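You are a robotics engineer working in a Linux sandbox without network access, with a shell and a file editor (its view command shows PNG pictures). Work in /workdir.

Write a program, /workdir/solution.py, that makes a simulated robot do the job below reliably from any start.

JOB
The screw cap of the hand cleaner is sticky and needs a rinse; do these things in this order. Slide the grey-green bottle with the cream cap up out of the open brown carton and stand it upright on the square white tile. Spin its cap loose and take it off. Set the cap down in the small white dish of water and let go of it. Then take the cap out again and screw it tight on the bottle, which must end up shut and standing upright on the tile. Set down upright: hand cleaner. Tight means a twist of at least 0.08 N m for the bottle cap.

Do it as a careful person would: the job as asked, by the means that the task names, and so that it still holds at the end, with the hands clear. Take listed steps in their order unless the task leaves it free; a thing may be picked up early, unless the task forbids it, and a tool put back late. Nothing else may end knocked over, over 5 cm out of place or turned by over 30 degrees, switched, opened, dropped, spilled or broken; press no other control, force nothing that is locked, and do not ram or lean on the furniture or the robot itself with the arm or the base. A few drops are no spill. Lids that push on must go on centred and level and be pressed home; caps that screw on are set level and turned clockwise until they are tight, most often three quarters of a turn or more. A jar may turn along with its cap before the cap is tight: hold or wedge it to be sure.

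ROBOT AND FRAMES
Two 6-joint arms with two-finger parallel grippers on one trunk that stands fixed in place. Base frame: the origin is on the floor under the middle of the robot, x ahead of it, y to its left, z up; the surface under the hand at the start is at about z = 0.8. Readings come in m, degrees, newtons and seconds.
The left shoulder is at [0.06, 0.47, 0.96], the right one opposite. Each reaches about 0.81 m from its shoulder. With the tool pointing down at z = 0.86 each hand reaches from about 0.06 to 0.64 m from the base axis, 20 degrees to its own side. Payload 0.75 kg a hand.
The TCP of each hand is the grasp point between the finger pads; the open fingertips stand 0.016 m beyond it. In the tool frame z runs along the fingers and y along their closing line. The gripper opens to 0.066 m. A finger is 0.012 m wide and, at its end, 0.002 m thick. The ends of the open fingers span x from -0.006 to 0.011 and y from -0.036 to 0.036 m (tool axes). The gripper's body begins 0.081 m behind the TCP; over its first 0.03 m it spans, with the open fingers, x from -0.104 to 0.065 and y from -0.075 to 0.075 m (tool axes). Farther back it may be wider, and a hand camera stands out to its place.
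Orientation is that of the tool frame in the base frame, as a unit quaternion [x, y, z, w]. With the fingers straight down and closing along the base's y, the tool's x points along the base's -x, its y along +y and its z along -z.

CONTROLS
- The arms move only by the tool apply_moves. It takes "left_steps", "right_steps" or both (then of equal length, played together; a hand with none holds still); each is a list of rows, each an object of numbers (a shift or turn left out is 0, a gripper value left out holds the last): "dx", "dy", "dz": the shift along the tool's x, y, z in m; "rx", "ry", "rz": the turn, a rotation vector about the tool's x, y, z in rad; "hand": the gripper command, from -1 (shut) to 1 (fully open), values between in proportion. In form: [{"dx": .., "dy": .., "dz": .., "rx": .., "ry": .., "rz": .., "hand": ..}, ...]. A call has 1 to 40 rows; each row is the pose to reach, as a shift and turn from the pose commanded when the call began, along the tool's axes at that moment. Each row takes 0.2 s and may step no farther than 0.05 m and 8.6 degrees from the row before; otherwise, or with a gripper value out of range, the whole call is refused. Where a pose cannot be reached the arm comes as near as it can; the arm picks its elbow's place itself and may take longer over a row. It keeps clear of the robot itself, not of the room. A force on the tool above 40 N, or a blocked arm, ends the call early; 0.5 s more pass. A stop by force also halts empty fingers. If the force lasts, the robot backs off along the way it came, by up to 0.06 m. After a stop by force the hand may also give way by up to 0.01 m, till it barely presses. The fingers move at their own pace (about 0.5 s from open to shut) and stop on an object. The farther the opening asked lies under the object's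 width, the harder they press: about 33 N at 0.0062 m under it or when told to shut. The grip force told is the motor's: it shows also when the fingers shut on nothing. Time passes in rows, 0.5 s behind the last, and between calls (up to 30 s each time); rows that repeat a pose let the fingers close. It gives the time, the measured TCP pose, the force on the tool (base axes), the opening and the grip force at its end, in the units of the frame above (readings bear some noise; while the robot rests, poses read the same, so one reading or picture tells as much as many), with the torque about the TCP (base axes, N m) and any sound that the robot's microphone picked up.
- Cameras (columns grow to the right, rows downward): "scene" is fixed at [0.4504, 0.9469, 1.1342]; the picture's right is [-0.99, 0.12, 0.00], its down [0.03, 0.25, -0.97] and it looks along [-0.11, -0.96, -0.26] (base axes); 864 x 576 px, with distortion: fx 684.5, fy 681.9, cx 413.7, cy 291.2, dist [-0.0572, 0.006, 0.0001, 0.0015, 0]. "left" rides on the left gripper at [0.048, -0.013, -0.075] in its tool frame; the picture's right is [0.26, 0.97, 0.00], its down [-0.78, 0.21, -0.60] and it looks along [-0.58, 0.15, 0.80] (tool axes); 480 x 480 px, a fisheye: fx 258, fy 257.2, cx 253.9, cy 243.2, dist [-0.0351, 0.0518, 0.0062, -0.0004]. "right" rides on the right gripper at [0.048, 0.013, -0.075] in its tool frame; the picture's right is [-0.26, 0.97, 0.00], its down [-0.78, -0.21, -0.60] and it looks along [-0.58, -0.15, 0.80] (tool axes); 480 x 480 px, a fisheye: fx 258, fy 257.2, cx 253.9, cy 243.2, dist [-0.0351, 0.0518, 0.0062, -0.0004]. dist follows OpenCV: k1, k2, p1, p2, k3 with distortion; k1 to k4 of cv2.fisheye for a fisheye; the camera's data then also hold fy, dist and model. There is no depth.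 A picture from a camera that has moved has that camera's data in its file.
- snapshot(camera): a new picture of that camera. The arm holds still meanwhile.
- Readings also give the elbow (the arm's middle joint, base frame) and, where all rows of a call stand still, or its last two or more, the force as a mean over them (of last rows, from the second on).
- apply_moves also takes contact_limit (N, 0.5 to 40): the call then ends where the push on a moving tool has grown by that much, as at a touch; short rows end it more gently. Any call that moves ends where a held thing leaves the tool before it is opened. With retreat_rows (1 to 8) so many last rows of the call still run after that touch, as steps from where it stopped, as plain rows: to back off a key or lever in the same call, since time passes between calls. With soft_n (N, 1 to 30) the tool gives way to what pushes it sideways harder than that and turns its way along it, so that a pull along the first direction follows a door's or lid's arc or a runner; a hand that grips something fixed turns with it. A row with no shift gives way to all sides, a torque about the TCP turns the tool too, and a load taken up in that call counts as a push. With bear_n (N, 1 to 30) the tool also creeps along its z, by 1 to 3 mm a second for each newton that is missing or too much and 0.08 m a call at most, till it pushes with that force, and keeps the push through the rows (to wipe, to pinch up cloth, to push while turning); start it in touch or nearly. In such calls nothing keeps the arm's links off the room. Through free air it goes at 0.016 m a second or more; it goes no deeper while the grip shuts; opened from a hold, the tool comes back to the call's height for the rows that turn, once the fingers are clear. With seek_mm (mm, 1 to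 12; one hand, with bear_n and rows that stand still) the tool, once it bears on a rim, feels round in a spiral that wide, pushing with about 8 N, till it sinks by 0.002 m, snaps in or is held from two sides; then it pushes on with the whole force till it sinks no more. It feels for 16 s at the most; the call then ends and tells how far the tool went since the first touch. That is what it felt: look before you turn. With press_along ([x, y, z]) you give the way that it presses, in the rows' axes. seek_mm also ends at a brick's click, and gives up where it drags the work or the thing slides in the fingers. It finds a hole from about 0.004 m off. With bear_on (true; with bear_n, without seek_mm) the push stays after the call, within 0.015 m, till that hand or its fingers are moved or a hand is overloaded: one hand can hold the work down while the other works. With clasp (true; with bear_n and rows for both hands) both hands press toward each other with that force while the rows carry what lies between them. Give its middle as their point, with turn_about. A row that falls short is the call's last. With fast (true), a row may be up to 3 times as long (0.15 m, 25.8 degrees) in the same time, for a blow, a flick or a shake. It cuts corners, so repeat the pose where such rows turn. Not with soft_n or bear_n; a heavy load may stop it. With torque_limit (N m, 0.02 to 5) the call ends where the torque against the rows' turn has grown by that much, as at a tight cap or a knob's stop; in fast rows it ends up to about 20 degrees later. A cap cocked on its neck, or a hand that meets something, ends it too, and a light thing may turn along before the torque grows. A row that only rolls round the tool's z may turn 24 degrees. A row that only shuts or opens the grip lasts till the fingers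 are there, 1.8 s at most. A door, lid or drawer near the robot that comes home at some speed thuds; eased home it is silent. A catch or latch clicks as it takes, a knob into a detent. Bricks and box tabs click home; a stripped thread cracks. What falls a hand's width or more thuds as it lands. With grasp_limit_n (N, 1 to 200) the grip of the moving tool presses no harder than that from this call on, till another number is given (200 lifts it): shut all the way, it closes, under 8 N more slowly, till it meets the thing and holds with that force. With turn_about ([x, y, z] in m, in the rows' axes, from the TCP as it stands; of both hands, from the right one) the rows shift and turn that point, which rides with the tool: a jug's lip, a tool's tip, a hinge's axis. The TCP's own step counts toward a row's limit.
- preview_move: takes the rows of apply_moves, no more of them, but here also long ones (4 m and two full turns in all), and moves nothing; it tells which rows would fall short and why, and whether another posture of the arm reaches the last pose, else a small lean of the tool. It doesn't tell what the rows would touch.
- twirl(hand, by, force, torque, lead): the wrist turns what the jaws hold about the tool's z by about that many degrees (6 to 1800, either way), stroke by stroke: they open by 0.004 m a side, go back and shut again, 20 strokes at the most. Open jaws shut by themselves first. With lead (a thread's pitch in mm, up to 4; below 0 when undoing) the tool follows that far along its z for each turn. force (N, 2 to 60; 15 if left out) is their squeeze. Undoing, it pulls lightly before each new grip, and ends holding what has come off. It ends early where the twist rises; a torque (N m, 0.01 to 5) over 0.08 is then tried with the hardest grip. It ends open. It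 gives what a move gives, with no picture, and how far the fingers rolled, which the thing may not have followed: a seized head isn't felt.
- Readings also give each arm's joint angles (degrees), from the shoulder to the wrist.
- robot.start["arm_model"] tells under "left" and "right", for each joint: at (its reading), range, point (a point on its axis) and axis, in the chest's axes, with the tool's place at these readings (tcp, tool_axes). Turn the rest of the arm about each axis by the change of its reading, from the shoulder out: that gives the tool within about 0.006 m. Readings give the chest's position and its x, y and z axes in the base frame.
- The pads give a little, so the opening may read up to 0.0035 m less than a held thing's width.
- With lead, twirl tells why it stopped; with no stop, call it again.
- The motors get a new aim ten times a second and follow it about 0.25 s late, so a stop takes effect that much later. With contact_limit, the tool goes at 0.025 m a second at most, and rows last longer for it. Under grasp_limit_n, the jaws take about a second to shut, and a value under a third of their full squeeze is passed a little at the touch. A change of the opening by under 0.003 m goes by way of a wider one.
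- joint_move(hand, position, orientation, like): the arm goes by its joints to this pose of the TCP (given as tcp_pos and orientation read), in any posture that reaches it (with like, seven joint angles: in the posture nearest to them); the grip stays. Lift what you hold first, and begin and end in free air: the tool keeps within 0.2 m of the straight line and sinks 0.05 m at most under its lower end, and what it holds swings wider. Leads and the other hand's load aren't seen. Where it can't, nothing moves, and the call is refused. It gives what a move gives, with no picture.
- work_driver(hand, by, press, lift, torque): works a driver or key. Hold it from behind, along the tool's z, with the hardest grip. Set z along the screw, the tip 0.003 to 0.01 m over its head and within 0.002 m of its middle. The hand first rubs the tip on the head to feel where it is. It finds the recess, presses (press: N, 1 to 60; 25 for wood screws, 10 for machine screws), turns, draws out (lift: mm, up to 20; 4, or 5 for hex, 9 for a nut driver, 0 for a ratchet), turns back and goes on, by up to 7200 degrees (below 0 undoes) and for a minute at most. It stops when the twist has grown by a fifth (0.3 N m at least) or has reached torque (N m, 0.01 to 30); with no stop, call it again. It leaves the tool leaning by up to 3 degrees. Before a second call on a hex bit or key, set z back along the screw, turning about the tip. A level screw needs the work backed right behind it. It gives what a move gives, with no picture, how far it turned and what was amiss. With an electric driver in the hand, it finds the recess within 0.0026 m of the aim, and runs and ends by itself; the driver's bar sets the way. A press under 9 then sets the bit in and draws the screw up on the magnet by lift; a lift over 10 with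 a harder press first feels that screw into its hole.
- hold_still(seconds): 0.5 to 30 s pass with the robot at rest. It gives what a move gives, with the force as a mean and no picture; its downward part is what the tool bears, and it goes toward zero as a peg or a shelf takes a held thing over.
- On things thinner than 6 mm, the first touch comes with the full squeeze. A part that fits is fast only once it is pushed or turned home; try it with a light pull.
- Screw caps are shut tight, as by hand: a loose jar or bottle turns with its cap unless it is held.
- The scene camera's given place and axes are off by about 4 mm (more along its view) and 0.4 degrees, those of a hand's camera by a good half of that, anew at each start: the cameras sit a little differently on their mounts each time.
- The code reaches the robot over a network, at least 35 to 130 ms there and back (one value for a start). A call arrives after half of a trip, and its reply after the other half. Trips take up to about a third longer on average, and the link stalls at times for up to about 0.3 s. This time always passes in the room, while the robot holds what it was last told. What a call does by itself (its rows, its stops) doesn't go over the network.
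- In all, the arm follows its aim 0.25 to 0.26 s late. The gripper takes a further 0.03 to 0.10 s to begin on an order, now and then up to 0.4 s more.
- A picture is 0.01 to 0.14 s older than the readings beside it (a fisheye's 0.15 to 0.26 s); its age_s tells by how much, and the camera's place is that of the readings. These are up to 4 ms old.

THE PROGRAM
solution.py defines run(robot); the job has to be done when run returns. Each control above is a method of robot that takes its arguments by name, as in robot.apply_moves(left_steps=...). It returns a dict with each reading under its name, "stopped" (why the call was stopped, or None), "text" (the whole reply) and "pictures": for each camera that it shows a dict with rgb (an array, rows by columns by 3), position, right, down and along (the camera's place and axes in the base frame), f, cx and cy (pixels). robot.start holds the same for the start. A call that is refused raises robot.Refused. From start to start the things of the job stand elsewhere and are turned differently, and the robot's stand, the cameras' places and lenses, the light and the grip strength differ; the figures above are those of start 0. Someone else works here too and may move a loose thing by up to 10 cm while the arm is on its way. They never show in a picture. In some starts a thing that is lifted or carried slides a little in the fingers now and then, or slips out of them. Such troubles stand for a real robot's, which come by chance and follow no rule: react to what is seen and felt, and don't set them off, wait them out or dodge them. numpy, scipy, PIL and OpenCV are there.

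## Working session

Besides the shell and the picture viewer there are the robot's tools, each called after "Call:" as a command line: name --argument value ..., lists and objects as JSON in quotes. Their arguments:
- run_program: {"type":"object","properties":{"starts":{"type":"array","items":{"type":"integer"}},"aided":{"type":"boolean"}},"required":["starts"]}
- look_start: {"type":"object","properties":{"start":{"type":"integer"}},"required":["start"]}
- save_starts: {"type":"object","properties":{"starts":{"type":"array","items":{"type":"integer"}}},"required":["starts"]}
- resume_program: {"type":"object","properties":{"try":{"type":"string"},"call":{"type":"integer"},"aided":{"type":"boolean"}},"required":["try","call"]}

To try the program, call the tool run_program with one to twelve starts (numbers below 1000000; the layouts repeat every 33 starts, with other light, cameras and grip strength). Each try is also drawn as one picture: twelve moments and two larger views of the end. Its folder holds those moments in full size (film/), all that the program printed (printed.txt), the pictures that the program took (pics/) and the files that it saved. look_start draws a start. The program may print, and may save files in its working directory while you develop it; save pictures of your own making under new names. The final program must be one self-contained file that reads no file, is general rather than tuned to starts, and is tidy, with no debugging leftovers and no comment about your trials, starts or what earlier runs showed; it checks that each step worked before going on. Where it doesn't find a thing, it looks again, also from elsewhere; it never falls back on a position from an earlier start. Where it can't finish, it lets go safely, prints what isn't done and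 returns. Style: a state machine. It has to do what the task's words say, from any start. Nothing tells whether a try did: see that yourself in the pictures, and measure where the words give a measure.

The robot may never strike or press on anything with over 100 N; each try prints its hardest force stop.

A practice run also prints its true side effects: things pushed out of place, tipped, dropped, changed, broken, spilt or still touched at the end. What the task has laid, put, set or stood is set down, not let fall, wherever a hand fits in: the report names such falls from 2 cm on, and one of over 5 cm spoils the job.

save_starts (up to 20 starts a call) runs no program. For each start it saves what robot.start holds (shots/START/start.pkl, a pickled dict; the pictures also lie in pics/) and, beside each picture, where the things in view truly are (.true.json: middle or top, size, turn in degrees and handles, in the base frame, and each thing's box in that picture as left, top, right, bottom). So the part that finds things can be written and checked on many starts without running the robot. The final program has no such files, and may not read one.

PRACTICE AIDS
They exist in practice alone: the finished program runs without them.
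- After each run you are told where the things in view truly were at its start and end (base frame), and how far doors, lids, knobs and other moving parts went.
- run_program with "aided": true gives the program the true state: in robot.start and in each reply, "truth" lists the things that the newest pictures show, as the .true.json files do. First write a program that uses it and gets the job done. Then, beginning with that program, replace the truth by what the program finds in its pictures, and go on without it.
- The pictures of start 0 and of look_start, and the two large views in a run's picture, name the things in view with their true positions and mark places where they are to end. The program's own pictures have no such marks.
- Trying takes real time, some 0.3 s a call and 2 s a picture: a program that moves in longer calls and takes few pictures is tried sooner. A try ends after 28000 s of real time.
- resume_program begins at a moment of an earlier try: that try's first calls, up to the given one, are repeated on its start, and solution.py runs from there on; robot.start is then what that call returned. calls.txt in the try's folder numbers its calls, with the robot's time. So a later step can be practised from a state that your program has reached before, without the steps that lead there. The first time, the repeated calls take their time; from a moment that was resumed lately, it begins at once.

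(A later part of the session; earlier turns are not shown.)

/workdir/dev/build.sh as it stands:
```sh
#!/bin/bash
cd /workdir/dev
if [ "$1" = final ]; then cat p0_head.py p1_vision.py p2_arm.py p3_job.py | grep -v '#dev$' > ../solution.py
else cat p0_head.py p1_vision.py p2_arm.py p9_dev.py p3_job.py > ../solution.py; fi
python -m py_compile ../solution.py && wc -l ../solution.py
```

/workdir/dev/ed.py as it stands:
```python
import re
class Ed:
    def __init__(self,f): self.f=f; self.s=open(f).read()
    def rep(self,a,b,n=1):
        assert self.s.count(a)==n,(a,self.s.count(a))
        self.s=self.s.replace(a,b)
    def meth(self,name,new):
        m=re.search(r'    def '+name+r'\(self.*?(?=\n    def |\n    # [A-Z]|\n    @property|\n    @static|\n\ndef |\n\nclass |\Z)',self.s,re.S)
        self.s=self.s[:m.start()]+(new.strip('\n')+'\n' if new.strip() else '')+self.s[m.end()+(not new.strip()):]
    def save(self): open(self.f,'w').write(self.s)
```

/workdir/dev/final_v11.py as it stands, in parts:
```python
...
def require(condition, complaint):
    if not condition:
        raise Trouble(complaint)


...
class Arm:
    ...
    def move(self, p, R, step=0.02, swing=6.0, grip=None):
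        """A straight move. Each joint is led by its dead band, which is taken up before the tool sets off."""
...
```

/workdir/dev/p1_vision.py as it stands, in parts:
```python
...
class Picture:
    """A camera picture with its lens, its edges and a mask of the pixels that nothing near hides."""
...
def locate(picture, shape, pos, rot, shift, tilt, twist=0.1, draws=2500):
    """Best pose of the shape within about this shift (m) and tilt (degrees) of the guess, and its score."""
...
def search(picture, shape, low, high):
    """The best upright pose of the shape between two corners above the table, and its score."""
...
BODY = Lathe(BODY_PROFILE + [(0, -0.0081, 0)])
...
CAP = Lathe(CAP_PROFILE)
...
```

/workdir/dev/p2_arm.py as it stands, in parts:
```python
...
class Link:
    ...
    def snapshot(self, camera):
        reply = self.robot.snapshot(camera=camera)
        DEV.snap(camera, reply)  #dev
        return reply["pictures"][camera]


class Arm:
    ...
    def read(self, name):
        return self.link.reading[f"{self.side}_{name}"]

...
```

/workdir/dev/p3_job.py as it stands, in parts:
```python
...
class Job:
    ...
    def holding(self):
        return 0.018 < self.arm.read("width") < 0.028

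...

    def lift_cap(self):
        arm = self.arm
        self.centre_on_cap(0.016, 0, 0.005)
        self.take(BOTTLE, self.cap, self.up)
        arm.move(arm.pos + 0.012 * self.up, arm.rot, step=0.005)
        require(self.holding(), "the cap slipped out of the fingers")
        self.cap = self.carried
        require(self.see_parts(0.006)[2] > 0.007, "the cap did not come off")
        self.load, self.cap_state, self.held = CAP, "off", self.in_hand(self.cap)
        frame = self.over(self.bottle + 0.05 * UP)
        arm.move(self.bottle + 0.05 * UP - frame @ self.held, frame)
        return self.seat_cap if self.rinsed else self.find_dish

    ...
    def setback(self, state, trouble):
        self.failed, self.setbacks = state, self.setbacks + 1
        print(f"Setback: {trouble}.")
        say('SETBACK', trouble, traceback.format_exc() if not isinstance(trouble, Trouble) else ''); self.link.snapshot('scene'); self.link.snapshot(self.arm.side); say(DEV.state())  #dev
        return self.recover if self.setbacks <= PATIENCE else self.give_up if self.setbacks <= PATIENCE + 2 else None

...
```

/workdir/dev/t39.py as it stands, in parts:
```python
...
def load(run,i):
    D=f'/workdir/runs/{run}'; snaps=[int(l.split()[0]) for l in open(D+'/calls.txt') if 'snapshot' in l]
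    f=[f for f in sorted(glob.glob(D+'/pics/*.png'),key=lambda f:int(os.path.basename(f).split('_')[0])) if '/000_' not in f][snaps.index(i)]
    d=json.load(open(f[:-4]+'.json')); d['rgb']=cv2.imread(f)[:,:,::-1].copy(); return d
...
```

View /workdir/v/a.jpg

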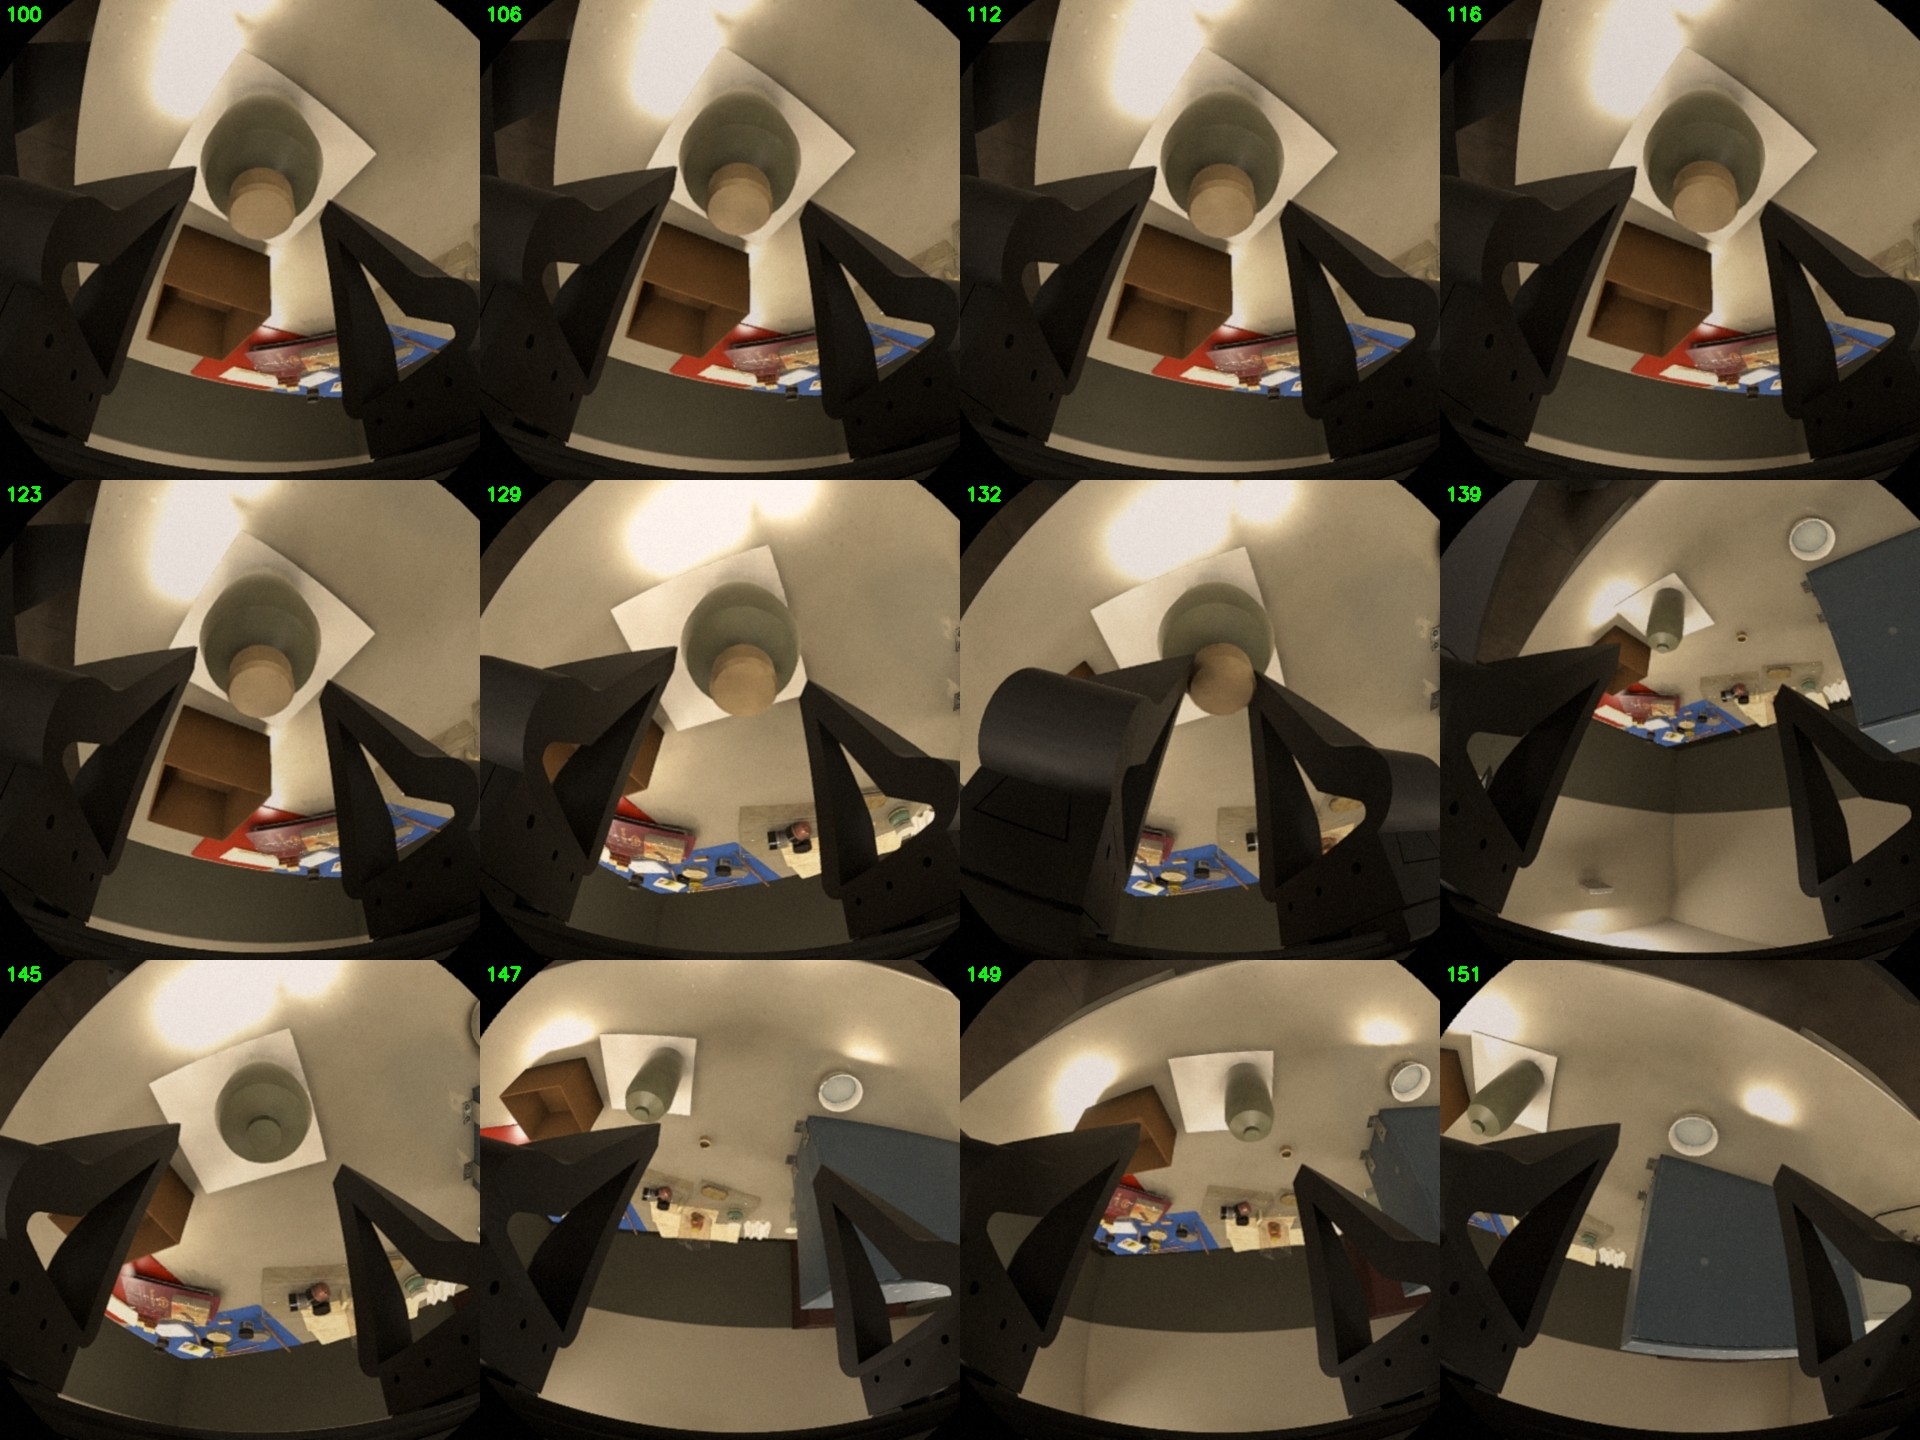

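```bash
cd /workdir/dev; cat t39.py | head -20; cat p2_arm.py
```

```text
import sys,os,json,glob,cv2,numpy as np
exec(open('p0_head.py').read()+open('p1_vision.py').read())
np.set_printoptions(suppress=True,precision=1)
def load(run,i):
    D=f'/workdir/runs/{run}'; snaps=[int(l.split()[0]) for l in open(D+'/calls.txt') if 'snapshot' in l]
    f=[f for f in sorted(glob.glob(D+'/pics/*.png'),key=lambda f:int(os.path.basename(f).split('_')[0])) if '/000_' not in f][snaps.index(i)]
    d=json.load(open(f[:-4]+'.json')); d['rgb']=cv2.imread(f)[:,:,::-1].copy(); return d
if __name__=='__main__':
  prev=None
  for n in (43,46,48,52,66,69,71,75,80,88,91,93,97):
    P=Picture(load('045_start62017',n))
    guess=P.eye+0.1*P.axes[2]
    pos,rot,s=search(P,BOTTLE,(guess[0]-0.08,guess[1]-0.08,0.937),guess[:2]+0.08)
    line=f'{n} {pos*1000} {np.degrees(rotvec(align(UP,rot[:,2])))[:2]} {s:.2f}'
    if prev: line+=f'  jump {(pos-prev[0])*1000} '+' '.join(f'{locate(P,BOTTLE,*prev,sh,t,draws=dr)[2]:.2f}' for sh,t,dr in ((0.003,1.5,600),(0.007,3,3000)))
    print(line); prev=pos,align(UP,rot[:,2])

JOINTS = [0, 1, 3, 4, 5, 6]
STIFFNESS = np.array([4.0, 3.3, 6.0, 1.0, 1.0, 1.0])
ROW_KEYS = ("dx", "dy", "dz", "rx", "ry", "rz")
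WRIST_TO_TCP, REACH, LOADED_REACH, SLIGHT_TILT = 0.2, 0.57, 0.555, np.radians(1)


class Trouble(Exception):
    """A step did not work out."""


def require(condition, complaint):
    if not condition:
        raise Trouble(complaint)


class Link:
    """The robot, with its latest readings."""

    def __init__(self, robot):
        self.robot, self.reading = robot, robot.start

    def call(self, name, **args):
        self.reading = getattr(self.robot, name)(**args)
        DEV.call(name, self.reading)  #dev
        return self.reading

    def snapshot(self, camera):
        reply = self.robot.snapshot(camera=camera)
        DEV.snap(camera, reply)  #dev
        return reply["pictures"][camera]


class Arm:
    def __init__(self, link, side):
        self.link, self.side, self.sign = link, side, 1 if side == "left" else -1
        start = link.robot.start
        model, chest, axes = start["arm_model"][side], np.array(start["chest position"]), np.array(start["chest axes"])
        self.zero = np.array(model["at"])[JOINTS]
        self.points = np.array(model["point"])[JOINTS] @ axes + chest
        self.axes = np.array(model["axis"])[JOINTS] @ axes
        self.axes /= np.linalg.norm(self.axes, axis=1)[:, None]
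        self.home = np.array(model["tcp"]) @ axes + chest, turn(rotvec((np.array(model["tool_axes"]) @ axes).T))
        self.shoulder = self.points[1]
        self.lag, self.aim, self.mount = np.zeros(6), None, np.zeros(3)

    def read(self, name):
        return self.link.reading[f"{self.side}_{name}"]

    @property
    def pos(self):
        return np.array(self.read("tcp_pos"))

    @property
    def rot(self):
        return Rotation.from_quat(self.read("orientation")).as_matrix()

    @property
    def joints(self):
        return self.inverse(self.pos, self.rot, np.array(self.read("joint angles"))[JOINTS])

    def azimuth(self, p):
        return np.degrees(np.arctan2(p[1] - self.shoulder[1], p[0] - self.shoulder[0]))

    def distance(self, p):
        return np.linalg.norm((p - self.shoulder)[:2])

    def inward(self, p):
        return unit((self.shoulder - p) * [1, 1, 0])

    def stretch(self, p, R):
        """How far the wrist is from the shoulder at this pose."""
        return np.linalg.norm(p - WRIST_TO_TCP * R[:, 2] - self.shoulder)

    def calibrate(self, data):
        """Finds how the hand camera sits on its mount from where the fingers show in its picture."""
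        picture, edges = Picture(data), FINGER_EDGES + [0, self.read("width") / 2, 0]
        fingers = Wire(np.vstack([edges, edges * [1, -1, 1]]), 0.0015)
        pos, _, score = locate(picture, fingers, self.pos, self.rot, 0.0025, 0.05, 0.05, 900)
        if score > 0.7:
            self.mount = picture.axes @ (self.pos - pos)
        say('mount', self.mount * 1000, score)  #dev
        return score > 0.7

    def dead_band(self, p, R):
        wrist = p - WRIST_TO_TCP * R[:, 2] - self.shoulder
        return np.array([0.14, 0.35 + 1.8 * np.hypot(*wrist[:2]), 0.24, 0.0, 0.18, 0.0])

    def forward(self, q):
        R, t, axes, points = np.eye(3), np.zeros(3), [], []
        for axis, point, step in zip(self.axes, self.points, turn(self.axes * np.radians(q - self.zero)[:, None])):
            axes.append(R @ axis)
            points.append(R @ point + t)
            t, R = t + R @ (point - step @ point), R @ step
        p = R @ self.home[0] + t
        return p, R @ self.home[1], np.vstack([np.cross(axes, p - np.array(points)).T, WRIST_TO_TCP * np.array(axes).T])

    def inverse(self, p, R, q):
        for _ in range(5):
            p0, R0, J = self.forward(q)
            error = np.r_[p - p0, WRIST_TO_TCP * rotvec(R @ R0.T)]
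            q = q + np.degrees(np.linalg.solve(J.T @ J + 1e-4 * np.eye(6), J.T @ error))
        return q

    def row(self, base, p, R, q, lead):
        """The row that asks for a pose with the joints led by some degrees, and the pose thus commanded."""
        plain_p, plain_R, _ = self.forward(q)
        lead_p, lead_R, _ = self.forward(q + lead)
        aim = p + lead_p - plain_p, lead_R @ plain_R.T @ R
        step = np.r_[base[1].T @ (aim[0] - base[0]), rotvec(base[1].T @ aim[1])]
        return dict(zip(ROW_KEYS, map(float, step))), aim

    def send(self, rows):
        stopped = self.link.call("apply_moves", **{f"{self.side}_steps": rows})["stopped"]
        if stopped:
            self.lag = np.zeros(6)
            raise Trouble(f"the arm was stopped ({stopped})")

    def move(self, p, R, step=0.02, swing=6.0, grip=None):
        """A straight move. Each joint is led by its dead band, which is taken up before the tool sets off."""
        p0, R0, q = self.pos, self.rot, self.joints
        shift, swung = np.asarray(p) - p0, rotvec(R @ R0.T)
        length = max(np.linalg.norm(shift) / step, np.degrees(np.linalg.norm(swung)) / swing)
        count = int(np.clip(np.ceil(length), 2, 36))
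        base, lag, rows = self.forward(q + self.lag)[:2], self.lag.copy(), []
        for k in range(1, count + 1):
            way_p, way_R = p0 + shift * k / count, turn(swung * k / count) @ R0
            before, q = q, self.inverse(way_p, way_R, q)
            way, band = np.sign(q - before), self.dead_band(way_p, way_R)
            slack = way * np.maximum(band - way * lag, 0) * np.clip(np.abs(q - before) * count / 0.06 - 0.5, 0, 1)
            if k == 1 and np.abs(slack).max() > 0.5:
                rows += [self.row(base, p0, R0, before, lag + share * slack)[0] for share in (0.5, 1)]
                lag += slack
            else:
                lag += np.clip(slack, -1.4, 1.4)
            rows.append(self.row(base, way_p, way_R, q, lag)[0])
        rows = [row if grip is None else {**row, "hand": float(grip)} for row in rows + rows[-1:] * 2]
        self.send(rows)
        self.lag = np.clip(q + lag - self.joints, -band, band)

    def travel(self, p, R, **options):
        """A long move; the turn is split so that the wrist rolls the way its range allows."""
        p0, R0 = self.pos, self.rot
        h0, h1 = heading_of(R0), heading_of(R)
        total = wrap(h1 - self.azimuth(p)) + self.azimuth(p) - wrap(h0 - self.azimuth(p0)) - self.azimuth(p0)
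        tilt = rotvec(spin(-h1) @ R @ R0.T @ spin(h0))
        legs = int(abs(total) // 100) + 1
        for f in np.arange(1, legs + 1) / legs:
            self.move(p0 + f * (p - p0), spin(h0 + f * total) @ turn(f * tilt) @ spin(-h0) @ R0, **options)

    def spare_shoulder(self, q, angle):
        """The shift and tilt of the pose at joints q that let the sticky shoulder stay at this angle."""
        J = self.forward(q)[2]
        weighted, step = J * np.array([1, 1, 1, 0.05, 0.05, 1])[:, None], np.radians(angle - q[1])
        others = np.linalg.lstsq(weighted * [1, 0, 1, 1, 1, 1], -weighted[:, 1] * step, rcond=None)[0]
        change = J @ others + J[:, 1] * step
        return change[:3], change[3:] / WRIST_TO_TCP

    def trim(self, p, R, **options):
        """A small correction that leaves out the shoulder where a slight tilt can stand in for it."""
        shift, tilt = self.spare_shoulder(self.inverse(p, R, self.joints), self.joints[1])
        if np.linalg.norm(tilt) < SLIGHT_TILT:
            p, R = p + shift, turn(tilt) @ R
        self.move(p, R, **options)

    def settle(self, p, R, tol=0.001, tries=4, **options):
        for k in range(tries):
            error = (self.pos - p) * [1, 1, 0.6]
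            off = np.degrees(np.linalg.norm(rotvec(self.rot @ R.T)))
            if np.linalg.norm(error) < tol and off < 1.3:
                break
            go = self.trim if np.linalg.norm(error) < 0.006 and off < 3 else self.move
            go(p, R, **options)

    def anchor(self):
        """Begins a run of open-loop rows. The force read in free air shows how shoulder and elbow are preloaded."""
        self.anchored = q = self.joints
        _, R, J = self.forward(q)
        self.aim = self.forward(q + self.lag)[:2]
        self.preload = self.read("wrist_force") @ (np.cross(J[3:].T, R[:, 2]).T - J[:3]) * [0, 1, 1, 0, 0, 0]

    def play(self, poses, push):
        """Open-loop rows through (position, frame, share of the downward push, grip)."""
        rows, q, base = [], self.joints, self.aim
        for p, R, share, grip in poses:
            q = self.inverse(p, R, q)
            shift, tilt = self.spare_shoulder(q, self.anchored[1])
            part = SLIGHT_TILT / max(np.linalg.norm(tilt), SLIGHT_TILT)
            p, R = p + part * shift, turn(part * tilt) @ R
            torques = -self.forward(q)[2][2] * (push * np.array([0, 1, 1.1, 1, 1, 0]) + [0, 2.5, 0, 0, 0, 0])
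            row, self.aim = self.row(base, p, R, q, self.lag + share * (torques - self.preload) / STIFFNESS)
            rows.append({**row, "hand": float(grip)})
        self.send(rows)

    def grip(self, value):
        self.link.call("apply_moves", **{f"{self.side}_steps": [{"hand": float(value)}] * 3})
```

```bash
cd /workdir/dev; cat > t44.py <<'E'
from t39 import *
run='052_start62026'
for n in (112,116,123,129,132):
    d=load(run,n); P=Picture(d)
    guess=P.eye+0.1*P.axes[2]
    pos,rot,s=search(P,BODY,(guess[0]-0.08,guess[1]-0.08,0.937),guess[:2]+0.08)
    b,br,sb=locate(P,BODY,pos,rot,0.006,1,draws=3000)
    c,cr,sc=locate(P,CAP,pos,rot,0.006,1,draws=3000)
    print(n,np.array(d['position'])*1000,np.array(d['along'])*100,'body',b*1000,round(sb,2),'cap',c*1000,round(sc,2))
E
python t44.py; grep -h "gap" ../runs/0{3,4}*/out.txt 2>/dev/null | wc -l; for r in $(ls -d ../runs/0[345]*/); do [ -f $r/out.txt ] && awk '/== lift_cap/{f=1;next} /==/{if(f&&l)print l; f=0;l=""} f&&/gap/{l=$0}' $r/out.txt; done | sed 's/[][]/ /g' | awk '{print $NF}' | sort -n | tr '\n' ' '
```

```text
112 [ 449.4  193.  1024.6] [ 26.3 -60.6 -75.1] body [469.8 145.7 939.5] 0.68 cap [470.2 145.9 942.3] 0.78
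116 [ 448.1  192.4 1026.9] [ 26.8 -60.5 -75. ] body [469.7 146.  939.5] 0.68 cap [470.  146.1 942.2] 0.76
123 [ 448.8  193.9 1026.5] [ 26.5 -59.9 -75.6] body [469.6 146.  939.3] 0.69 cap [469.9 146.3 942.1] 0.79
129 [ 429.5  164.9 1032.1] [ 50.1 -26.8 -82.3] body [466.7 146.8 939.5] 0.62 cap [467.5 146.9 942.4] 0.74
132 [ 432.5  164.9 1037.4] [ 48.9 -25.8 -83.3] body [466.2 145.7 940.3] 0.44 cap [468.4 147.4 946.8] 0.61
1203
9.1 10.8 11.1 11.6 11.7 11.8 12.4 12.6 12.6 12.7 12.8 12.8 13.3 13.3 13.4 13.4 13.6 14.3 14.3 14.5 14.9 15. 15.1 15.6 15.6 15.7 16.6 16.7 16.8 16.9 18.3 19.1 19.1 
```

```bash
cd /workdir; cat > solution.py <<'E'
def run(robot):
    s=robot.start
    print({k:s[k] for k in ('time','left_tcp_pos','left_orientation','left_width','left_wrist_force','left_joint angles') if k in s})
    for cam in ('left','scene'):
        r=robot.snapshot(camera=cam)
    for t in r.get('truth',[]):
        if 'bottle' in t['name']: print(t)
E
sed -n 128,139p runs/052_start62026/calls.txt
```

```text
128 227.3 s apply_moves
129 227.5 s snapshot
130 229.2 s apply_moves
131 231.3 s apply_moves
132 231.4 s snapshot
133 233.5 s apply_moves
134 234.9 s apply_moves
135 237.1 s apply_moves
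136 238.9 s apply_moves
137 241.0 s apply_moves
138 243.8 s apply_moves
139 243.9 s snapshot
```

Call:
resume_program --try "052_start62026" --call 133 --aided true

```text
start 62026: the program ran to its end; ended at 234 s after 2 calls; force stops 0; side effects: cleaner bottle/cap is still touched; picture: runs/053_start62026/film.png
truly, at the start (base frame, m): hand cleaner bottle middle [0.495, -0.062, 0.869], turned 66.0 degrees; baking tile top [0.494, 0.103, 0.805], turned 171.0 degrees; bottle cap middle [0.495, -0.062, 0.936], turned 66.0 degrees; mixing dish top [0.495, 0.41, 0.804], turned 8.0 degrees; baking tile middle [0.494, 0.103, 0.803], turned 171.0 degrees; open carton middle [0.5, -0.07, 0.842], turned 90.0 degrees; mixing dish middle [0.495, 0.41, 0.813], turned 8.0 degrees; top left small parts cabinet drawer middle [0.65, 0.43, 1.048], slid to 0.0 (shut 0.0, open 0.125); second left small parts cabinet drawer middle [0.65, 0.43, 0.975], slid to 0.0 (shut 0.0, open 0.125)
truly, at the end (base frame, m): hand cleaner bottle middle [0.471, 0.139, 0.871], turned 96.0 degrees; baking tile top [0.494, 0.103, 0.805], turned 171.0 degrees; bottle cap middle [0.474, 0.139, 0.943], turned -156.0 degrees; mixing dish top [0.495, 0.41, 0.804], turned 8.0 degrees; baking tile middle [0.494, 0.103, 0.803], turned 171.0 degrees; open carton middle [0.5, -0.07, 0.842], turned 90.0 degrees; mixing dish middle [0.495, 0.41, 0.813], turned 8.0 degrees; second left small parts cabinet drawer middle [0.65, 0.43, 0.975], slid to 0.0 (shut 0.0, open 0.125); third left small parts cabinet drawer middle [0.65, 0.43, 0.902], slid to 0.0 (shut 0.0, open 0.125); top left small parts cabinet drawer middle [0.65, 0.43, 1.048], slid to 0.0 (shut 0.0, open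 0.125); bottom left small parts cabinet drawer middle [0.65, 0.43, 0.829], slid to 0.0 (shut 0.0, open 0.125); copper mica jar middle [0.818, 0.076, 0.819], turned 25.0 degrees; clear plastic box middle [0.811, 0.057, 0.818], turned 65.0 degrees; clay block middle [0.822, 0.201, 0.808], turned 65.0 degrees; copper mica jar lid middle [0.823, 0.065, 0.819], turned 25.0 degrees; silver mica jar lid middle [0.827, 0.021, 0.819], turned -17.0 degrees
truly, parts that move: top left small parts cabinet drawer slides from 0 (shut) to 125 (open) mm: 0 at the start, 0 to 0 on the way, 0 at the end; second left small parts cabinet drawer slides from 0 (shut) to 125 (open) mm: 0 at the start, 0 to 0 on the way, 0 at the end; second second small parts cabinet drawer slides from 0 (shut) to 125 (open) mm: 0 at the start, 0 to 0 on the way, 0 at the end; third left small parts cabinet drawer slides from 0 (shut) to 125 (open) mm: 0 at the start, 0 to 0 on the way, 0 at the end; third second small parts cabinet drawer slides from 0 (shut) to 125 (open) mm: 0 at the start, 0 to 0 on the way, 0 at the end; bottom left small parts cabinet drawer slides from 0 (shut) to 125 (open) mm: 0 at the start, 0 to 0 on the way, 0 at the end
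{'time': 233.5, 'left_tcp_pos': [0.4747, 0.142, 0.9576], 'left_orientation': [0.331, 0.943, -0.025, -0.017], 'left_width': 0.0232, 'left_wrist_force': [22.1, -14.9, 8.9], 'left_joint angles': [37.1, 38.2, 0.0, 52.2, 3.3, 90.7, -1.6]}
{'name': 'hand cleaner bottle', 'centre': [0.471, 0.139, 0.871], 'size': [0.062, 0.062, 0.13], 'yaw': 96.0, 'tilt': 0, 'foot_top_z': [0.806, 0.936]}
{'name': 'bottle cap', 'centre': [0.474, 0.139, 0.943], 'size': [0.025, 0.025, 0.015], 'yaw': -156.0, 'tilt': 1, 'foot_top_z': [0.936, 0.951]}
```

Call:
resume_program --try "052_start62026" --call 134 --aided true

```text
start 62026: the program ran to its end; ended at 235 s after 2 calls; force stops 0; side effects: none; picture: runs/054_start62026/film.png
truly, at the start (base frame, m): hand cleaner bottle middle [0.495, -0.062, 0.869], turned 66.0 degrees; baking tile top [0.494, 0.103, 0.805], turned 171.0 degrees; bottle cap middle [0.495, -0.062, 0.936], turned 66.0 degrees; mixing dish top [0.495, 0.41, 0.804], turned 8.0 degrees; baking tile middle [0.494, 0.103, 0.803], turned 171.0 degrees; open carton middle [0.5, -0.07, 0.842], turned 90.0 degrees; mixing dish middle [0.495, 0.41, 0.813], turned 8.0 degrees; top left small parts cabinet drawer middle [0.65, 0.43, 1.048], slid to 0.0 (shut 0.0, open 0.125); second left small parts cabinet drawer middle [0.65, 0.43, 0.975], slid to 0.0 (shut 0.0, open 0.125)
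truly, at the end (base frame, m): hand cleaner bottle middle [0.471, 0.14, 0.871], turned 96.0 degrees; baking tile top [0.494, 0.103, 0.805], turned 171.0 degrees; bottle cap middle [0.644, 0.19, 0.807], turned -176.0 degrees; mixing dish top [0.495, 0.41, 0.804], turned 8.0 degrees; baking tile middle [0.494, 0.103, 0.803], turned 171.0 degrees; open carton middle [0.5, -0.07, 0.842], turned 90.0 degrees; mixing dish middle [0.495, 0.41, 0.813], turned 8.0 degrees; second left small parts cabinet drawer middle [0.65, 0.43, 0.975], slid to 0.0 (shut 0.0, open 0.125); third left small parts cabinet drawer middle [0.65, 0.43, 0.902], slid to 0.0 (shut 0.0, open 0.125); top left small parts cabinet drawer middle [0.65, 0.43, 1.048], slid to 0.0 (shut 0.0, open 0.125); bottom left small parts cabinet drawer middle [0.65, 0.43, 0.829], slid to 0.0 (shut 0.0, open 0.125); copper mica jar middle [0.818, 0.076, 0.819], turned 25.0 degrees; clear plastic box middle [0.811, 0.057, 0.818], turned 65.0 degrees; clay block middle [0.822, 0.201, 0.808], turned 65.0 degrees; copper mica jar lid middle [0.823, 0.065, 0.819], turned 25.0 degrees; silver mica jar lid middle [0.827, 0.021, 0.819], turned -17.0 degrees
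truly, parts that move: top left small parts cabinet drawer slides from 0 (shut) to 125 (open) mm: 0 at the start, 0 to 0 on the way, 0 at the end; second left small parts cabinet drawer slides from 0 (shut) to 125 (open) mm: 0 at the start, 0 to 0 on the way, 0 at the end; third left small parts cabinet drawer slides from 0 (shut) to 125 (open) mm: 0 at the start, 0 to 0 on the way, 0 at the end; bottom left small parts cabinet drawer slides from 0 (shut) to 125 (open) mm: 0 at the start, 0 to 0 on the way, 0 at the end
{'time': 234.9, 'left_tcp_pos': [0.4743, 0.142, 0.9571], 'left_orientation': [0.331, 0.943, -0.024, -0.018], 'left_width': 0.0661, 'left_wrist_force': [5.2, -3.0, 0.1], 'left_joint angles': [37.1, 38.2, 0.0, 52.3, 3.3, 90.6, -1.6]}
{'name': 'hand cleaner bottle', 'centre': [0.471, 0.14, 0.871], 'size': [0.062, 0.062, 0.13], 'yaw': 96.0, 'tilt': 0, 'foot_top_z': [0.806, 0.936]}
{'name': 'bottle cap', 'centre': [0.644, 0.19, 0.807], 'size': [0.025, 0.025, 0.015], 'yaw': -176.0, 'tilt': 180, 'foot_top_z': [0.8, 0.815]}
```

```bash
cd /workdir; cp dev/final_v11.py solution.py
```

```text
(no output)
```

```bash
cd /workdir/runs; for d in 0[2-5]*_start*; do if grep -q Setback $d/printed.txt 2>/dev/null; then echo "$d: $(grep Setback $d/printed.txt | uniq -c | head -3 | sed 's/Setback: //; s/  */ /g' | cut -c1-70 | tr '\n' ';') $(tail -1 $d/printed.txt | cut -c1-30)"; fi; done | tail -50; ls -d 0[2-5]*_start* | wc -l
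```

```text
020_start21:  1 the arm was stopped.; Not done: rinsing the cap, shu
021_start21:  1 the arm was stopped.; Not done: rinsing the cap, shu
022_start21:  1 the arm was stopped.; Not done: rinsing the cap.
028_start100:  2 the bottle slipped out of the fingers.; The cap is rinsed and tight, a
028_start20053:  1 the arm was stopped.; The cap is rinsed and tight, a
028_start330030:  1 the arm was stopped.; The cap is rinsed and tight, a
028_start5002:  1 the arm was stopped.; The cap is rinsed and tight, a
029_start14:  1 the arm was stopped.; The cap is rinsed and tight, a
029_start5002:  1 the arm was stopped.; The cap is rinsed and tight, a
030_start40101:  1 the arm was stopped.; Not done: rinsing the cap.
031_start26:  1 the cap slipped out of the fingers.; 8 the cap is not where it was.; Not done: rinsing the cap, shu
032_start26:  1 the cap slipped out of the fingers.; The cap is rinsed and tight, a
033_start26:  1 test drop.; The cap is rinsed and tight, a
035_start10:  1 the bottle slipped out of the fingers.; 1 cannot find the bottle and the tile.; 1 the bottle is not where it was.; Not done: standing the bottle 
035_start2:  1 the bottle slipped out of the fingers.; Not done: rinsing the cap.
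035_start26:  1 the bottle slipped out of the fingers.; 1 cannot find the bottle and the tile.; 1 the bottle is not where it was.; Not done: standing the bottle 
035_start8:  1 the bottle slipped out of the fingers.; Not done: rinsing the cap.
036_start51001:  1 the bottle slipped out of the fingers.; The cap is rinsed and tight, a
036_start51004:  3 a finger stands on the cap.; 2 the hand has no room to pick up the cap.; 1 the arm was stopped.; Not done: shutting the bottle.
036_start51006:  1 the arm was stopped.; The cap is rinsed and tight, a
037_start51004:  2 a finger stands on the cap.; The cap is rinsed and tight, a
037_start51006:  1 the bottle slipped out of the fingers.; 6 the arm was stopped.; 1 the cap does not go onto the neck.; Not done: standing the bottle 
038_start30:  1 the fingers missed the cap.; The cap is rinsed and tight, a
038_start51006:  1 the arm was stopped.; The cap is rinsed and tight, a
040_start51006:  1 the bottle slipped out of the fingers.; The cap is rinsed and tight, a
041_start62000:  1 the cap does not come loose.; The cap is rinsed and tight, a
041_start62006:  1 the arm was stopped.; The cap is rinsed and tight, a
042_start62006:  1 lost sight of what the hand works on.; 12 cannot find the cap.; Not done: shutting the bottle.
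043_start29:  1 the arm was stopped (stopped in row 10 (left hand): the held thing ; The cap is rinsed and tight, a
043_start62000:  1 the cap does not come loose.; The cap is rinsed and tight, a
045_start62011:  1 the arm was stopped (stopped in row 13 (right hand): the held thing; 5 cannot find the bottle and the tile.; 1 the bottle is not where it was.; Not done: standing the bottle 
045_start62017:  2 lost sight of what the hand works on.; The cap is rinsed and tight, a
047_start2:  6 the bottle is not where it was.; 1 the bottle does not come to stand on the tile.; Not done: standing the bottle 
047_start3:  1 the bottle is not where it was.; Not done: rinsing the cap.
047_start4:  1 the bottle is not where it was.; 1 lost sight of what the hand works on.; 4 the bottle is not where it was.; Not done: standing the bottle 
047_start7:  1 the bottle slipped out of the fingers.; Not done: rinsing the cap.
047_start8:  1 the bottle is not where it was.; 1 lost sight of what the hand works on.; 1 the bottle is not where it was.; Not done: rinsing the cap.
047_start9:  6 lost sight of what the hand works on.; 1 the bottle does not stand upright.; Not done: standing the bottle 
048_start11:  1 cannot find the bottle and the tile.; 1 lost sight of what the hand works on.; 1 cannot find the bottle and the tile.; Not done: standing the bottle 
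048_start15:  1 cannot find the bottle and the tile.; 1 lost sight of what the hand works on.; 1 cannot find the bottle and the tile.; Not done: rinsing the cap.
048_start2:  1 the bottle is not where it was.; 1 the fingers missed the cap.; 1 the bottle is not where it was.; Not done: standing the bottle 
048_start8:  1 cannot find the bottle and the tile.; Not done: rinsing the cap.
048_start9:  1 the arm was stopped (stopped in row 10 (left hand): the held thing ; Not done: rinsing the cap.
049_start17:  1 cannot find the bottle and the tile.; 1 the bottle lies where no hand can take it.; 1 cannot find the bottle and the tile.; Not done: standing the bottle 
049_start20:  1 cannot find the bottle and the tile.; 1 the bottle lies where no hand can take it.; 1 cannot find the bottle and the tile.; Not done: standing the bottle 
049_start23:  1 the bottle is not where it was.; Not done: rinsing the cap.
049_start3:  1 cannot find the bottle and the tile.; 1 the bottle lies where no hand can take it.; 1 cannot find the bottle and the tile.; Not done: standing the bottle 
049_start7:  1 cannot find the bottle and the tile.; Not done: rinsing the cap.
051_start62011:  1 cannot find the bottle and the tile.; The cap is rinsed and tight, a
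052_start62026:  1 the cap did not come off.; 12 cannot find the cap.; Not done: rinsing the cap, shu
180
```

```bash
cd /workdir/dev; cat p0_head.py; grep -n "def locate" -A42 p1_vision.py; cat p9_dev.py | head -70; cat mk_resume.sh
```

```text
"""Rinses the screw cap of the hand cleaner.

Each thing is found by laying a model of its outline on a picture's edges, and a hand is steered by what its own
camera shows. The arm that reaches best carries the bottle while the other one watches the tile. The left hand does
all work on the cap; it keeps the bottle from turning by pressing it onto the tile while it twists.
"""
import cv2
import numpy as np
from scipy.spatial.transform import Rotation

UP = np.array([0.0, 0.0, 1.0])


def unit(vectors):
    return vectors / np.maximum(np.linalg.norm(vectors, axis=-1, keepdims=True), 1e-9)


def turn(vector):
    return Rotation.from_rotvec(vector).as_matrix()


def rotvec(matrix):
    return Rotation.from_matrix(matrix).as_rotvec()


def spin(degrees, axis=UP):
    return turn(np.radians(degrees) * axis)


def wrap(degrees):
    return (degrees + 180) % 360 - 180


def angle_between(a, b):
    return np.degrees(np.arccos(np.clip(unit(a) @ unit(b), -1, 1)))


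def align(a, b):
    """The smallest turn that takes direction a to direction b."""
    return spin(angle_between(a, b), unit(np.cross(a, b)))


def tool_axes(heading, lean):
    """Tool frame that closes level and points down, leaned toward the heading (degrees)."""
    return spin(heading) @ turn([0, -np.radians(lean), 0]) @ np.diag([-1.0, 1.0, -1.0])


def heading_of(frame):
    return np.degrees(np.arctan2(-frame[0, 1], frame[1, 1]))

201:def locate(picture, shape, pos, rot, shift, tilt, twist=0.1, draws=2500):
202-    """Best pose of the shape within about this shift (m) and tilt (degrees) of the guess, and its score."""
203-    spread, random = np.r_[np.ones(3) * shift, np.radians([tilt, tilt, twist])], np.random.default_rng(0)
204-    changes = random.normal(size=(draws, 6)) * spread
205-    for blur, jitter in ((3.5, 0.25), (2.0, 0.1), (1.0, 0)):
206-        scores = agreement(picture, shape, pos, rot, changes, blur)
207-        best = changes[np.argsort(-scores)[:24]]
208-        copies = np.repeat(best, draws // 60, 0)
209-        changes = np.vstack([best, copies + random.normal(size=copies.shape) * spread * jitter])
210-    poses = [refine(picture, shape, pos + c[:3], turn(c[3:]) @ rot, (pos, rot), spread) for c in best[:12:3]]
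211-    scores = [agreement(picture, shape, *pose, np.zeros((1, 6)), 0)[0] for pose in poses]
212-    return *poses[int(np.argmax(scores))], max(scores)
213-
214-
215-def search(picture, shape, low, high):
216-    """The best upright pose of the shape between two corners above the table, and its score."""
217-    random, hits, twist = np.random.default_rng(0), [], 45.0 * (shape is TILE)
218-    probes, has_tone = TONES.get(shape, BOTTLE_TONE)
219-    fitting = np.uint8(has_tone(*picture.tones())) * picture.free
220-
221-    def likeness(places, turns):
222-        pixels = picture.project(probes @ turns.transpose(0, 2, 1) + places[:, None])
223-        return picture.sample(fitting, pixels).mean(1) / np.maximum(picture.sample(picture.free, pixels).mean(1), 0.5)
224-
225-    def best(pos, rot, changes, blur, count):
226-        changes = changes[likeness(pos + changes[:, :3], turn(changes[:, 3:]) @ rot) > 0.65]
227-        scores = agreement(picture, shape, pos, rot, changes, blur) if len(changes) else []
228-        return [(scores[k], pos + changes[k, :3], turn(changes[k, 3:]) @ rot) for k in np.argsort(scores)[-count:]]
229-
230-    def leaders(count):
231-        return [hit[1:] for hit in sorted(hits, key=lambda hit: -hit[0])[:count]]
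232-
233-    coarse, fine = np.array([0.032, 0.032, 0.02, 0.04, 0.04, np.radians(twist)]), np.array([1, 1, 1, 6, 6, twist / 3])
234-    columns, rows = (np.arange(a + 0.03, b + 0.03, 0.06) for a, b in zip(low[:2], high[:2]))
235-    for cell in np.array([(x, y, low[2]) for y in rows for x in columns]):
236-        hits += best(cell, np.eye(3), random.uniform(-1, 1, (2500, 6)) * coarse, 1.5, 6)
237-    for count, size, blur in ((40, 0.004, 1.0), (12, 0.002, 0.6)):
238-        hits = [hit for pose in leaders(count)
239-                for hit in best(*pose, random.normal(size=(250, 6)) * size * fine, blur, 1)]
240-    fits = [locate(picture, shape, *pose, 0.006, 2, 0.1 + twist / 15, 600) for pose in leaders(4)]
241-    fits = [fit for fit in fits if likeness(fit[0][None], fit[1][None]) > 0.7]
242-    return max(fits, key=lambda fit: fit[2], default=(None, None, 0))
243-
import pickle, time, traceback; np.set_printoptions(suppress=True, linewidth=200)
class Dev:
    def __init__(self): self.out = open('out.txt', 'w'); self.log = []; self.n = 0; self.T = {}; self.job = None; self.fits = []; self.r = None
    def say(self, *a): print(f'[{self.n}]', *[np.round(x, 1) if isinstance(x, np.ndarray) else round(x, 2) if isinstance(x, float) else x for x in a], file=self.out, flush=True)
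    def truth(self, r):
        for t in r.get('truth', []):
            k = {'hand cleaner bottle': 'bottle', 'bottle cap': 'cap', 'baking tile': 'tile', 'mixing dish': 'dish', 'open carton': 'carton'}.get(t['name'])
            if k and 'centre' in t:
                if k in ('tile', 'dish', 'carton') and k in self.T and np.linalg.norm(np.subtract(t['centre'], self.T[k]['centre'])) > 0.004: self.say('  !!MOVED', k, self.T[k]['centre'], t['centre'])
                self.T[k] = t
    def call(self, name, r):
        self.n += 1; self.r = r; self.log.append((self.n, name, {k: v for k, v in r.items() if k not in ('pictures', 'truth')}))
        x = ' | '.join(t for t in r['text'].split('\n') if 'joints allow' not in t and not t.startswith(('left_', 'right_', 'chest', 'time', 'stops so far')))
        if x.strip(): self.say('  !!', x[:260])
    def snap(self, cam, r):
        self.n += 1; self.truth(r); self.log.append((self.n, 'snap ' + cam, dict(truth=dict(self.T))))
    def state(self):
        f = lambda t: f"{np.round(np.array(t['centre']) * 1000).astype(int)} y{t['yaw']:.0f} t{t['tilt']}"
        return ' '.join(k[0].upper() + f(self.T[k]) for k in ('bottle', 'cap') if k in self.T)
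    def fit(self, picture, shape, pos, rot, score):
        name = next((k for k, v in globals().items() if v is shape), 'BOTTLE')
        self.fits.append((self.n, name, picture.eye, picture.axes, np.packbits(picture.free), pos, rot, score))
    def see(self, job, picture, shape, pos, rot, score, word='see'):
        if pos is None: return self.say('  ' + word, next((k for k, v in globals().items() if v is shape), 'BOTTLE'), 'nothing')
        self.fit(picture, shape, pos, rot, score); name = self.fits[-1][1]
        t = self.T.get({'TILE': 'tile', 'DISH': 'dish'}.get(name))
        self.say('  ' + word, name, score, (pos * 1000).round().astype(int), 'tilt', np.degrees(rotvec(align(UP, rot[:, 2])))[:2], 'hand', job.in_hand(pos) * 1000, t['centre'] if t else self.state())
    def off_tile(self):
        if 'tile' in self.T and 'bottle' in self.T: o = np.subtract(self.T['bottle']['centre'], self.T['tile']['centre']) * 1000; return f"{np.abs(o @ spin(self.T['tile']['yaw']))[:2].max():.0f} {o[:2].round()}"
    PEEK = False
    def peek(self, job, word):
        if self.PEEK: job.link.snapshot('scene'); b, c = (np.array(self.T[k]['centre']) * 1000 for k in ('bottle', 'cap')); self.say('   peek', word, c[:2].round().astype(int), (c - b)[:2].round().astype(int), self.T['bottle']['tilt'], self.T['bottle']['yaw'], self.T['cap']['yaw'])
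    def save(self): pickle.dump((self.log, self.fits), open('log.pkl', 'wb'))
DEV = Dev(); say = DEV.say
#!/bin/bash
# mk_resume.sh RUN CALL "python lines that set job fields and state"
cd /workdir/dev; ./build.sh >/dev/null
python - "$1" "$2" "$3" <<'PY'
import sys,pickle,re,numpy as np
run,n=sys.argv[1],int(sys.argv[2]); D=f'/workdir/runs/{run}'
log,fits=pickle.load(open(D+'/log.pkl','rb')); txt=open(D+'/out.txt').read()
st=pickle.load(open('/workdir/shots/0/start.pkl','rb')); st={k:st[k] for k in ('arm_model','chest position','chest axes')}
rd=[e[2] for e in log if e[0]<=n and 'left_tcp_pos' in e[2]][-1]
M=[[float(x)/1000 for x in m.split()] for m in re.findall(r'mount \[(.*?)\]',txt)]
B=[f for f in fits if f[0]<=n and f[1] in('BOTTLE','BODY')][-1]; T=[f for f in fits if f[0]<=n and f[1]=='TILE'][-1]
s=open('/workdir/solution.py').read()
s=s.replace("    job = Job(robot)\n",f"    robot.start = {{**{st!r}, **{rd!r}, **robot.start}}\n    job = Job(robot)\n")
pre=f"""job.arms['left'].mount, job.arms['right'].mount = np.array({M[:2]})
job.bottle = np.array({B[5].tolist()}); job.level = align(UP, np.array({B[6][:,2].tolist()})); job.cap = job.bottle; job.tight_gap = 0
job.tile, job.tile_rot = np.array({T[5].tolist()}), np.array({T[6].tolist()}); job.freed = job.stood = True
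"""
s=s.replace("    state = job.prepare\n","".join("    "+l+"\n" for l in (pre+sys.argv[3]).split("\n")))
open('/workdir/solution.py','w').write(s)
PY
python -m py_compile ../solution.py
```

```bash
cd /workdir/dev; mkdir -p bak11; cp p0_head.py p1_vision.py p2_arm.py p3_job.py bak11/; for r in $(ls -d ../runs/0[34]*/); do [ -f $r/out.txt ] && awk '/== lift_cap/{f=1;next} /==/{if(f&&l)print c,b; f=0;l=""} f&&/see CAP/{c=$4} f&&/see BODY/{b=$4} f&&/gap/{l=$0}' $r/out.txt; done | sort -k2 -n | tr '\n' ';'; echo; python - <<'E'
import pickle,glob,re,numpy as np
rows=[]
for d in sorted(glob.glob('/workdir/runs/0[234]*_start*/')):
    try: txt=open(d+'out.txt').read(); log=pickle.load(open(d+'log.pkl','rb'))[0]
    except Exception: continue
    for m in re.finditer(r'\[(\d+)\] == lift_cap.*?\n(.*?)\[(\d+)\] ==',txt,re.S):
        e=int(m.group(3)); L={n:r for n,_,r in log}
        try:
            g,l,h=L[e-3],L[e-2],L[e]
            rows.append(np.r_[np.subtract(l['left_tcp_pos'],g['left_tcp_pos'])*1000])
        except Exception: pass
r=np.array(rows); print(len(r)); print(np.sort(r[:,2]).round(1)); print(np.sort(np.hypot(r[:,0],r[:,1])).round(1))
E
```

```text
0.71 0.66;0.66 0.67;0.72 0.71;0.76 0.71;0.7 0.72;0.72 0.72;0.66 0.73;0.65 0.74;0.71 0.75;0.71 0.76;0.74 0.76;0.62 0.77;0.67 0.77;0.68 0.77;0.69 0.77;0.72 0.77;0.64 0.78;0.66 0.78;0.71 0.79;0.66 0.8;0.71 0.8;0.73 0.8;0.69 0.81;0.73 0.82;0.73 0.82;0.74 0.82;0.77 0.82;0.73 0.83;0.78 0.83;0.72 0.84;
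68
[ 4.5  5.6  5.9  7.   7.   7.5  7.5  8.   8.   8.2  8.2  8.3  8.5  8.6
  8.9  9.   9.1  9.1  9.2  9.2  9.3  9.3  9.5  9.9  9.9 10.1 10.3 10.4
 10.5 10.7 10.7 10.7 10.8 10.8 10.9 11.1 11.2 11.5 11.6 11.8 11.9 11.9
 11.9 12.  12.1 12.2 12.2 12.4 12.4 12.4 12.5 12.5 12.6 12.6 12.9 13.1
 13.1 13.3 13.4 14.1 14.2 14.9 15.1 15.1 15.9 16.  16.  16.5]
[0.1 0.1 0.2 0.2 0.3 0.3 0.3 0.4 0.4 0.5 0.5 0.5 0.5 0.5 0.5 0.6 0.6 0.6
 0.6 0.7 0.7 0.7 0.7 0.7 0.8 0.8 0.9 0.9 0.9 0.9 0.9 1.  1.  1.  1.1 1.1
 1.2 1.2 1.2 1.3 1.3 1.3 1.3 1.4 1.4 1.4 1.4 1.5 1.5 1.5 1.6 1.7 1.8 1.8
 1.8 1.8 1.9 1.9 1.9 2.  2.1 2.2 2.2 2.4 2.5 2.6 3.  3.6]
```

```bash
cd /workdir/dev; python - <<'E'
from ed import Ed
e=Ed('p3_job.py')
e.rep('''    def lift_cap(self):
        arm = self.arm
''','''    def lift_cap(self):
        """Lifts until the readings show that the hand has risen, then sees that the bottle has stayed behind."""
        arm = self.arm
''')
e.rep('''        arm.move(arm.pos + 0.012 * self.up, arm.rot, step=0.005)
        require(self.holding(), "the cap slipped out of the fingers")
''','''        start, frame = self.rest
        for rise in (0.013, 0.016, 0.02):
            arm.move(start + rise * self.up, frame, step=0.005)
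            if (arm.pos - start) @ self.up > 0.008:
                break
        require(self.holding(), "the cap slipped out of the fingers")
''')
e.save()
E
./build.sh final; diff final_v11.py ../solution.py; cp ../solution.py final_v12.py; awk 'length>120' ../solution.py | wc -l
```

```text
1262 ../solution.py
1069a1070
>         """Lifts until the readings show that the hand has risen, then sees that the bottle has stayed behind."""
1073c1074,1078
<         arm.move(arm.pos + 0.012 * self.up, arm.rot, step=0.005)
---
>         start, frame = self.rest
>         for rise in (0.013, 0.016, 0.02):
>             arm.move(start + rise * self.up, frame, step=0.005)
>             if (arm.pos - start) @ self.up > 0.008:
>                 break
0
```

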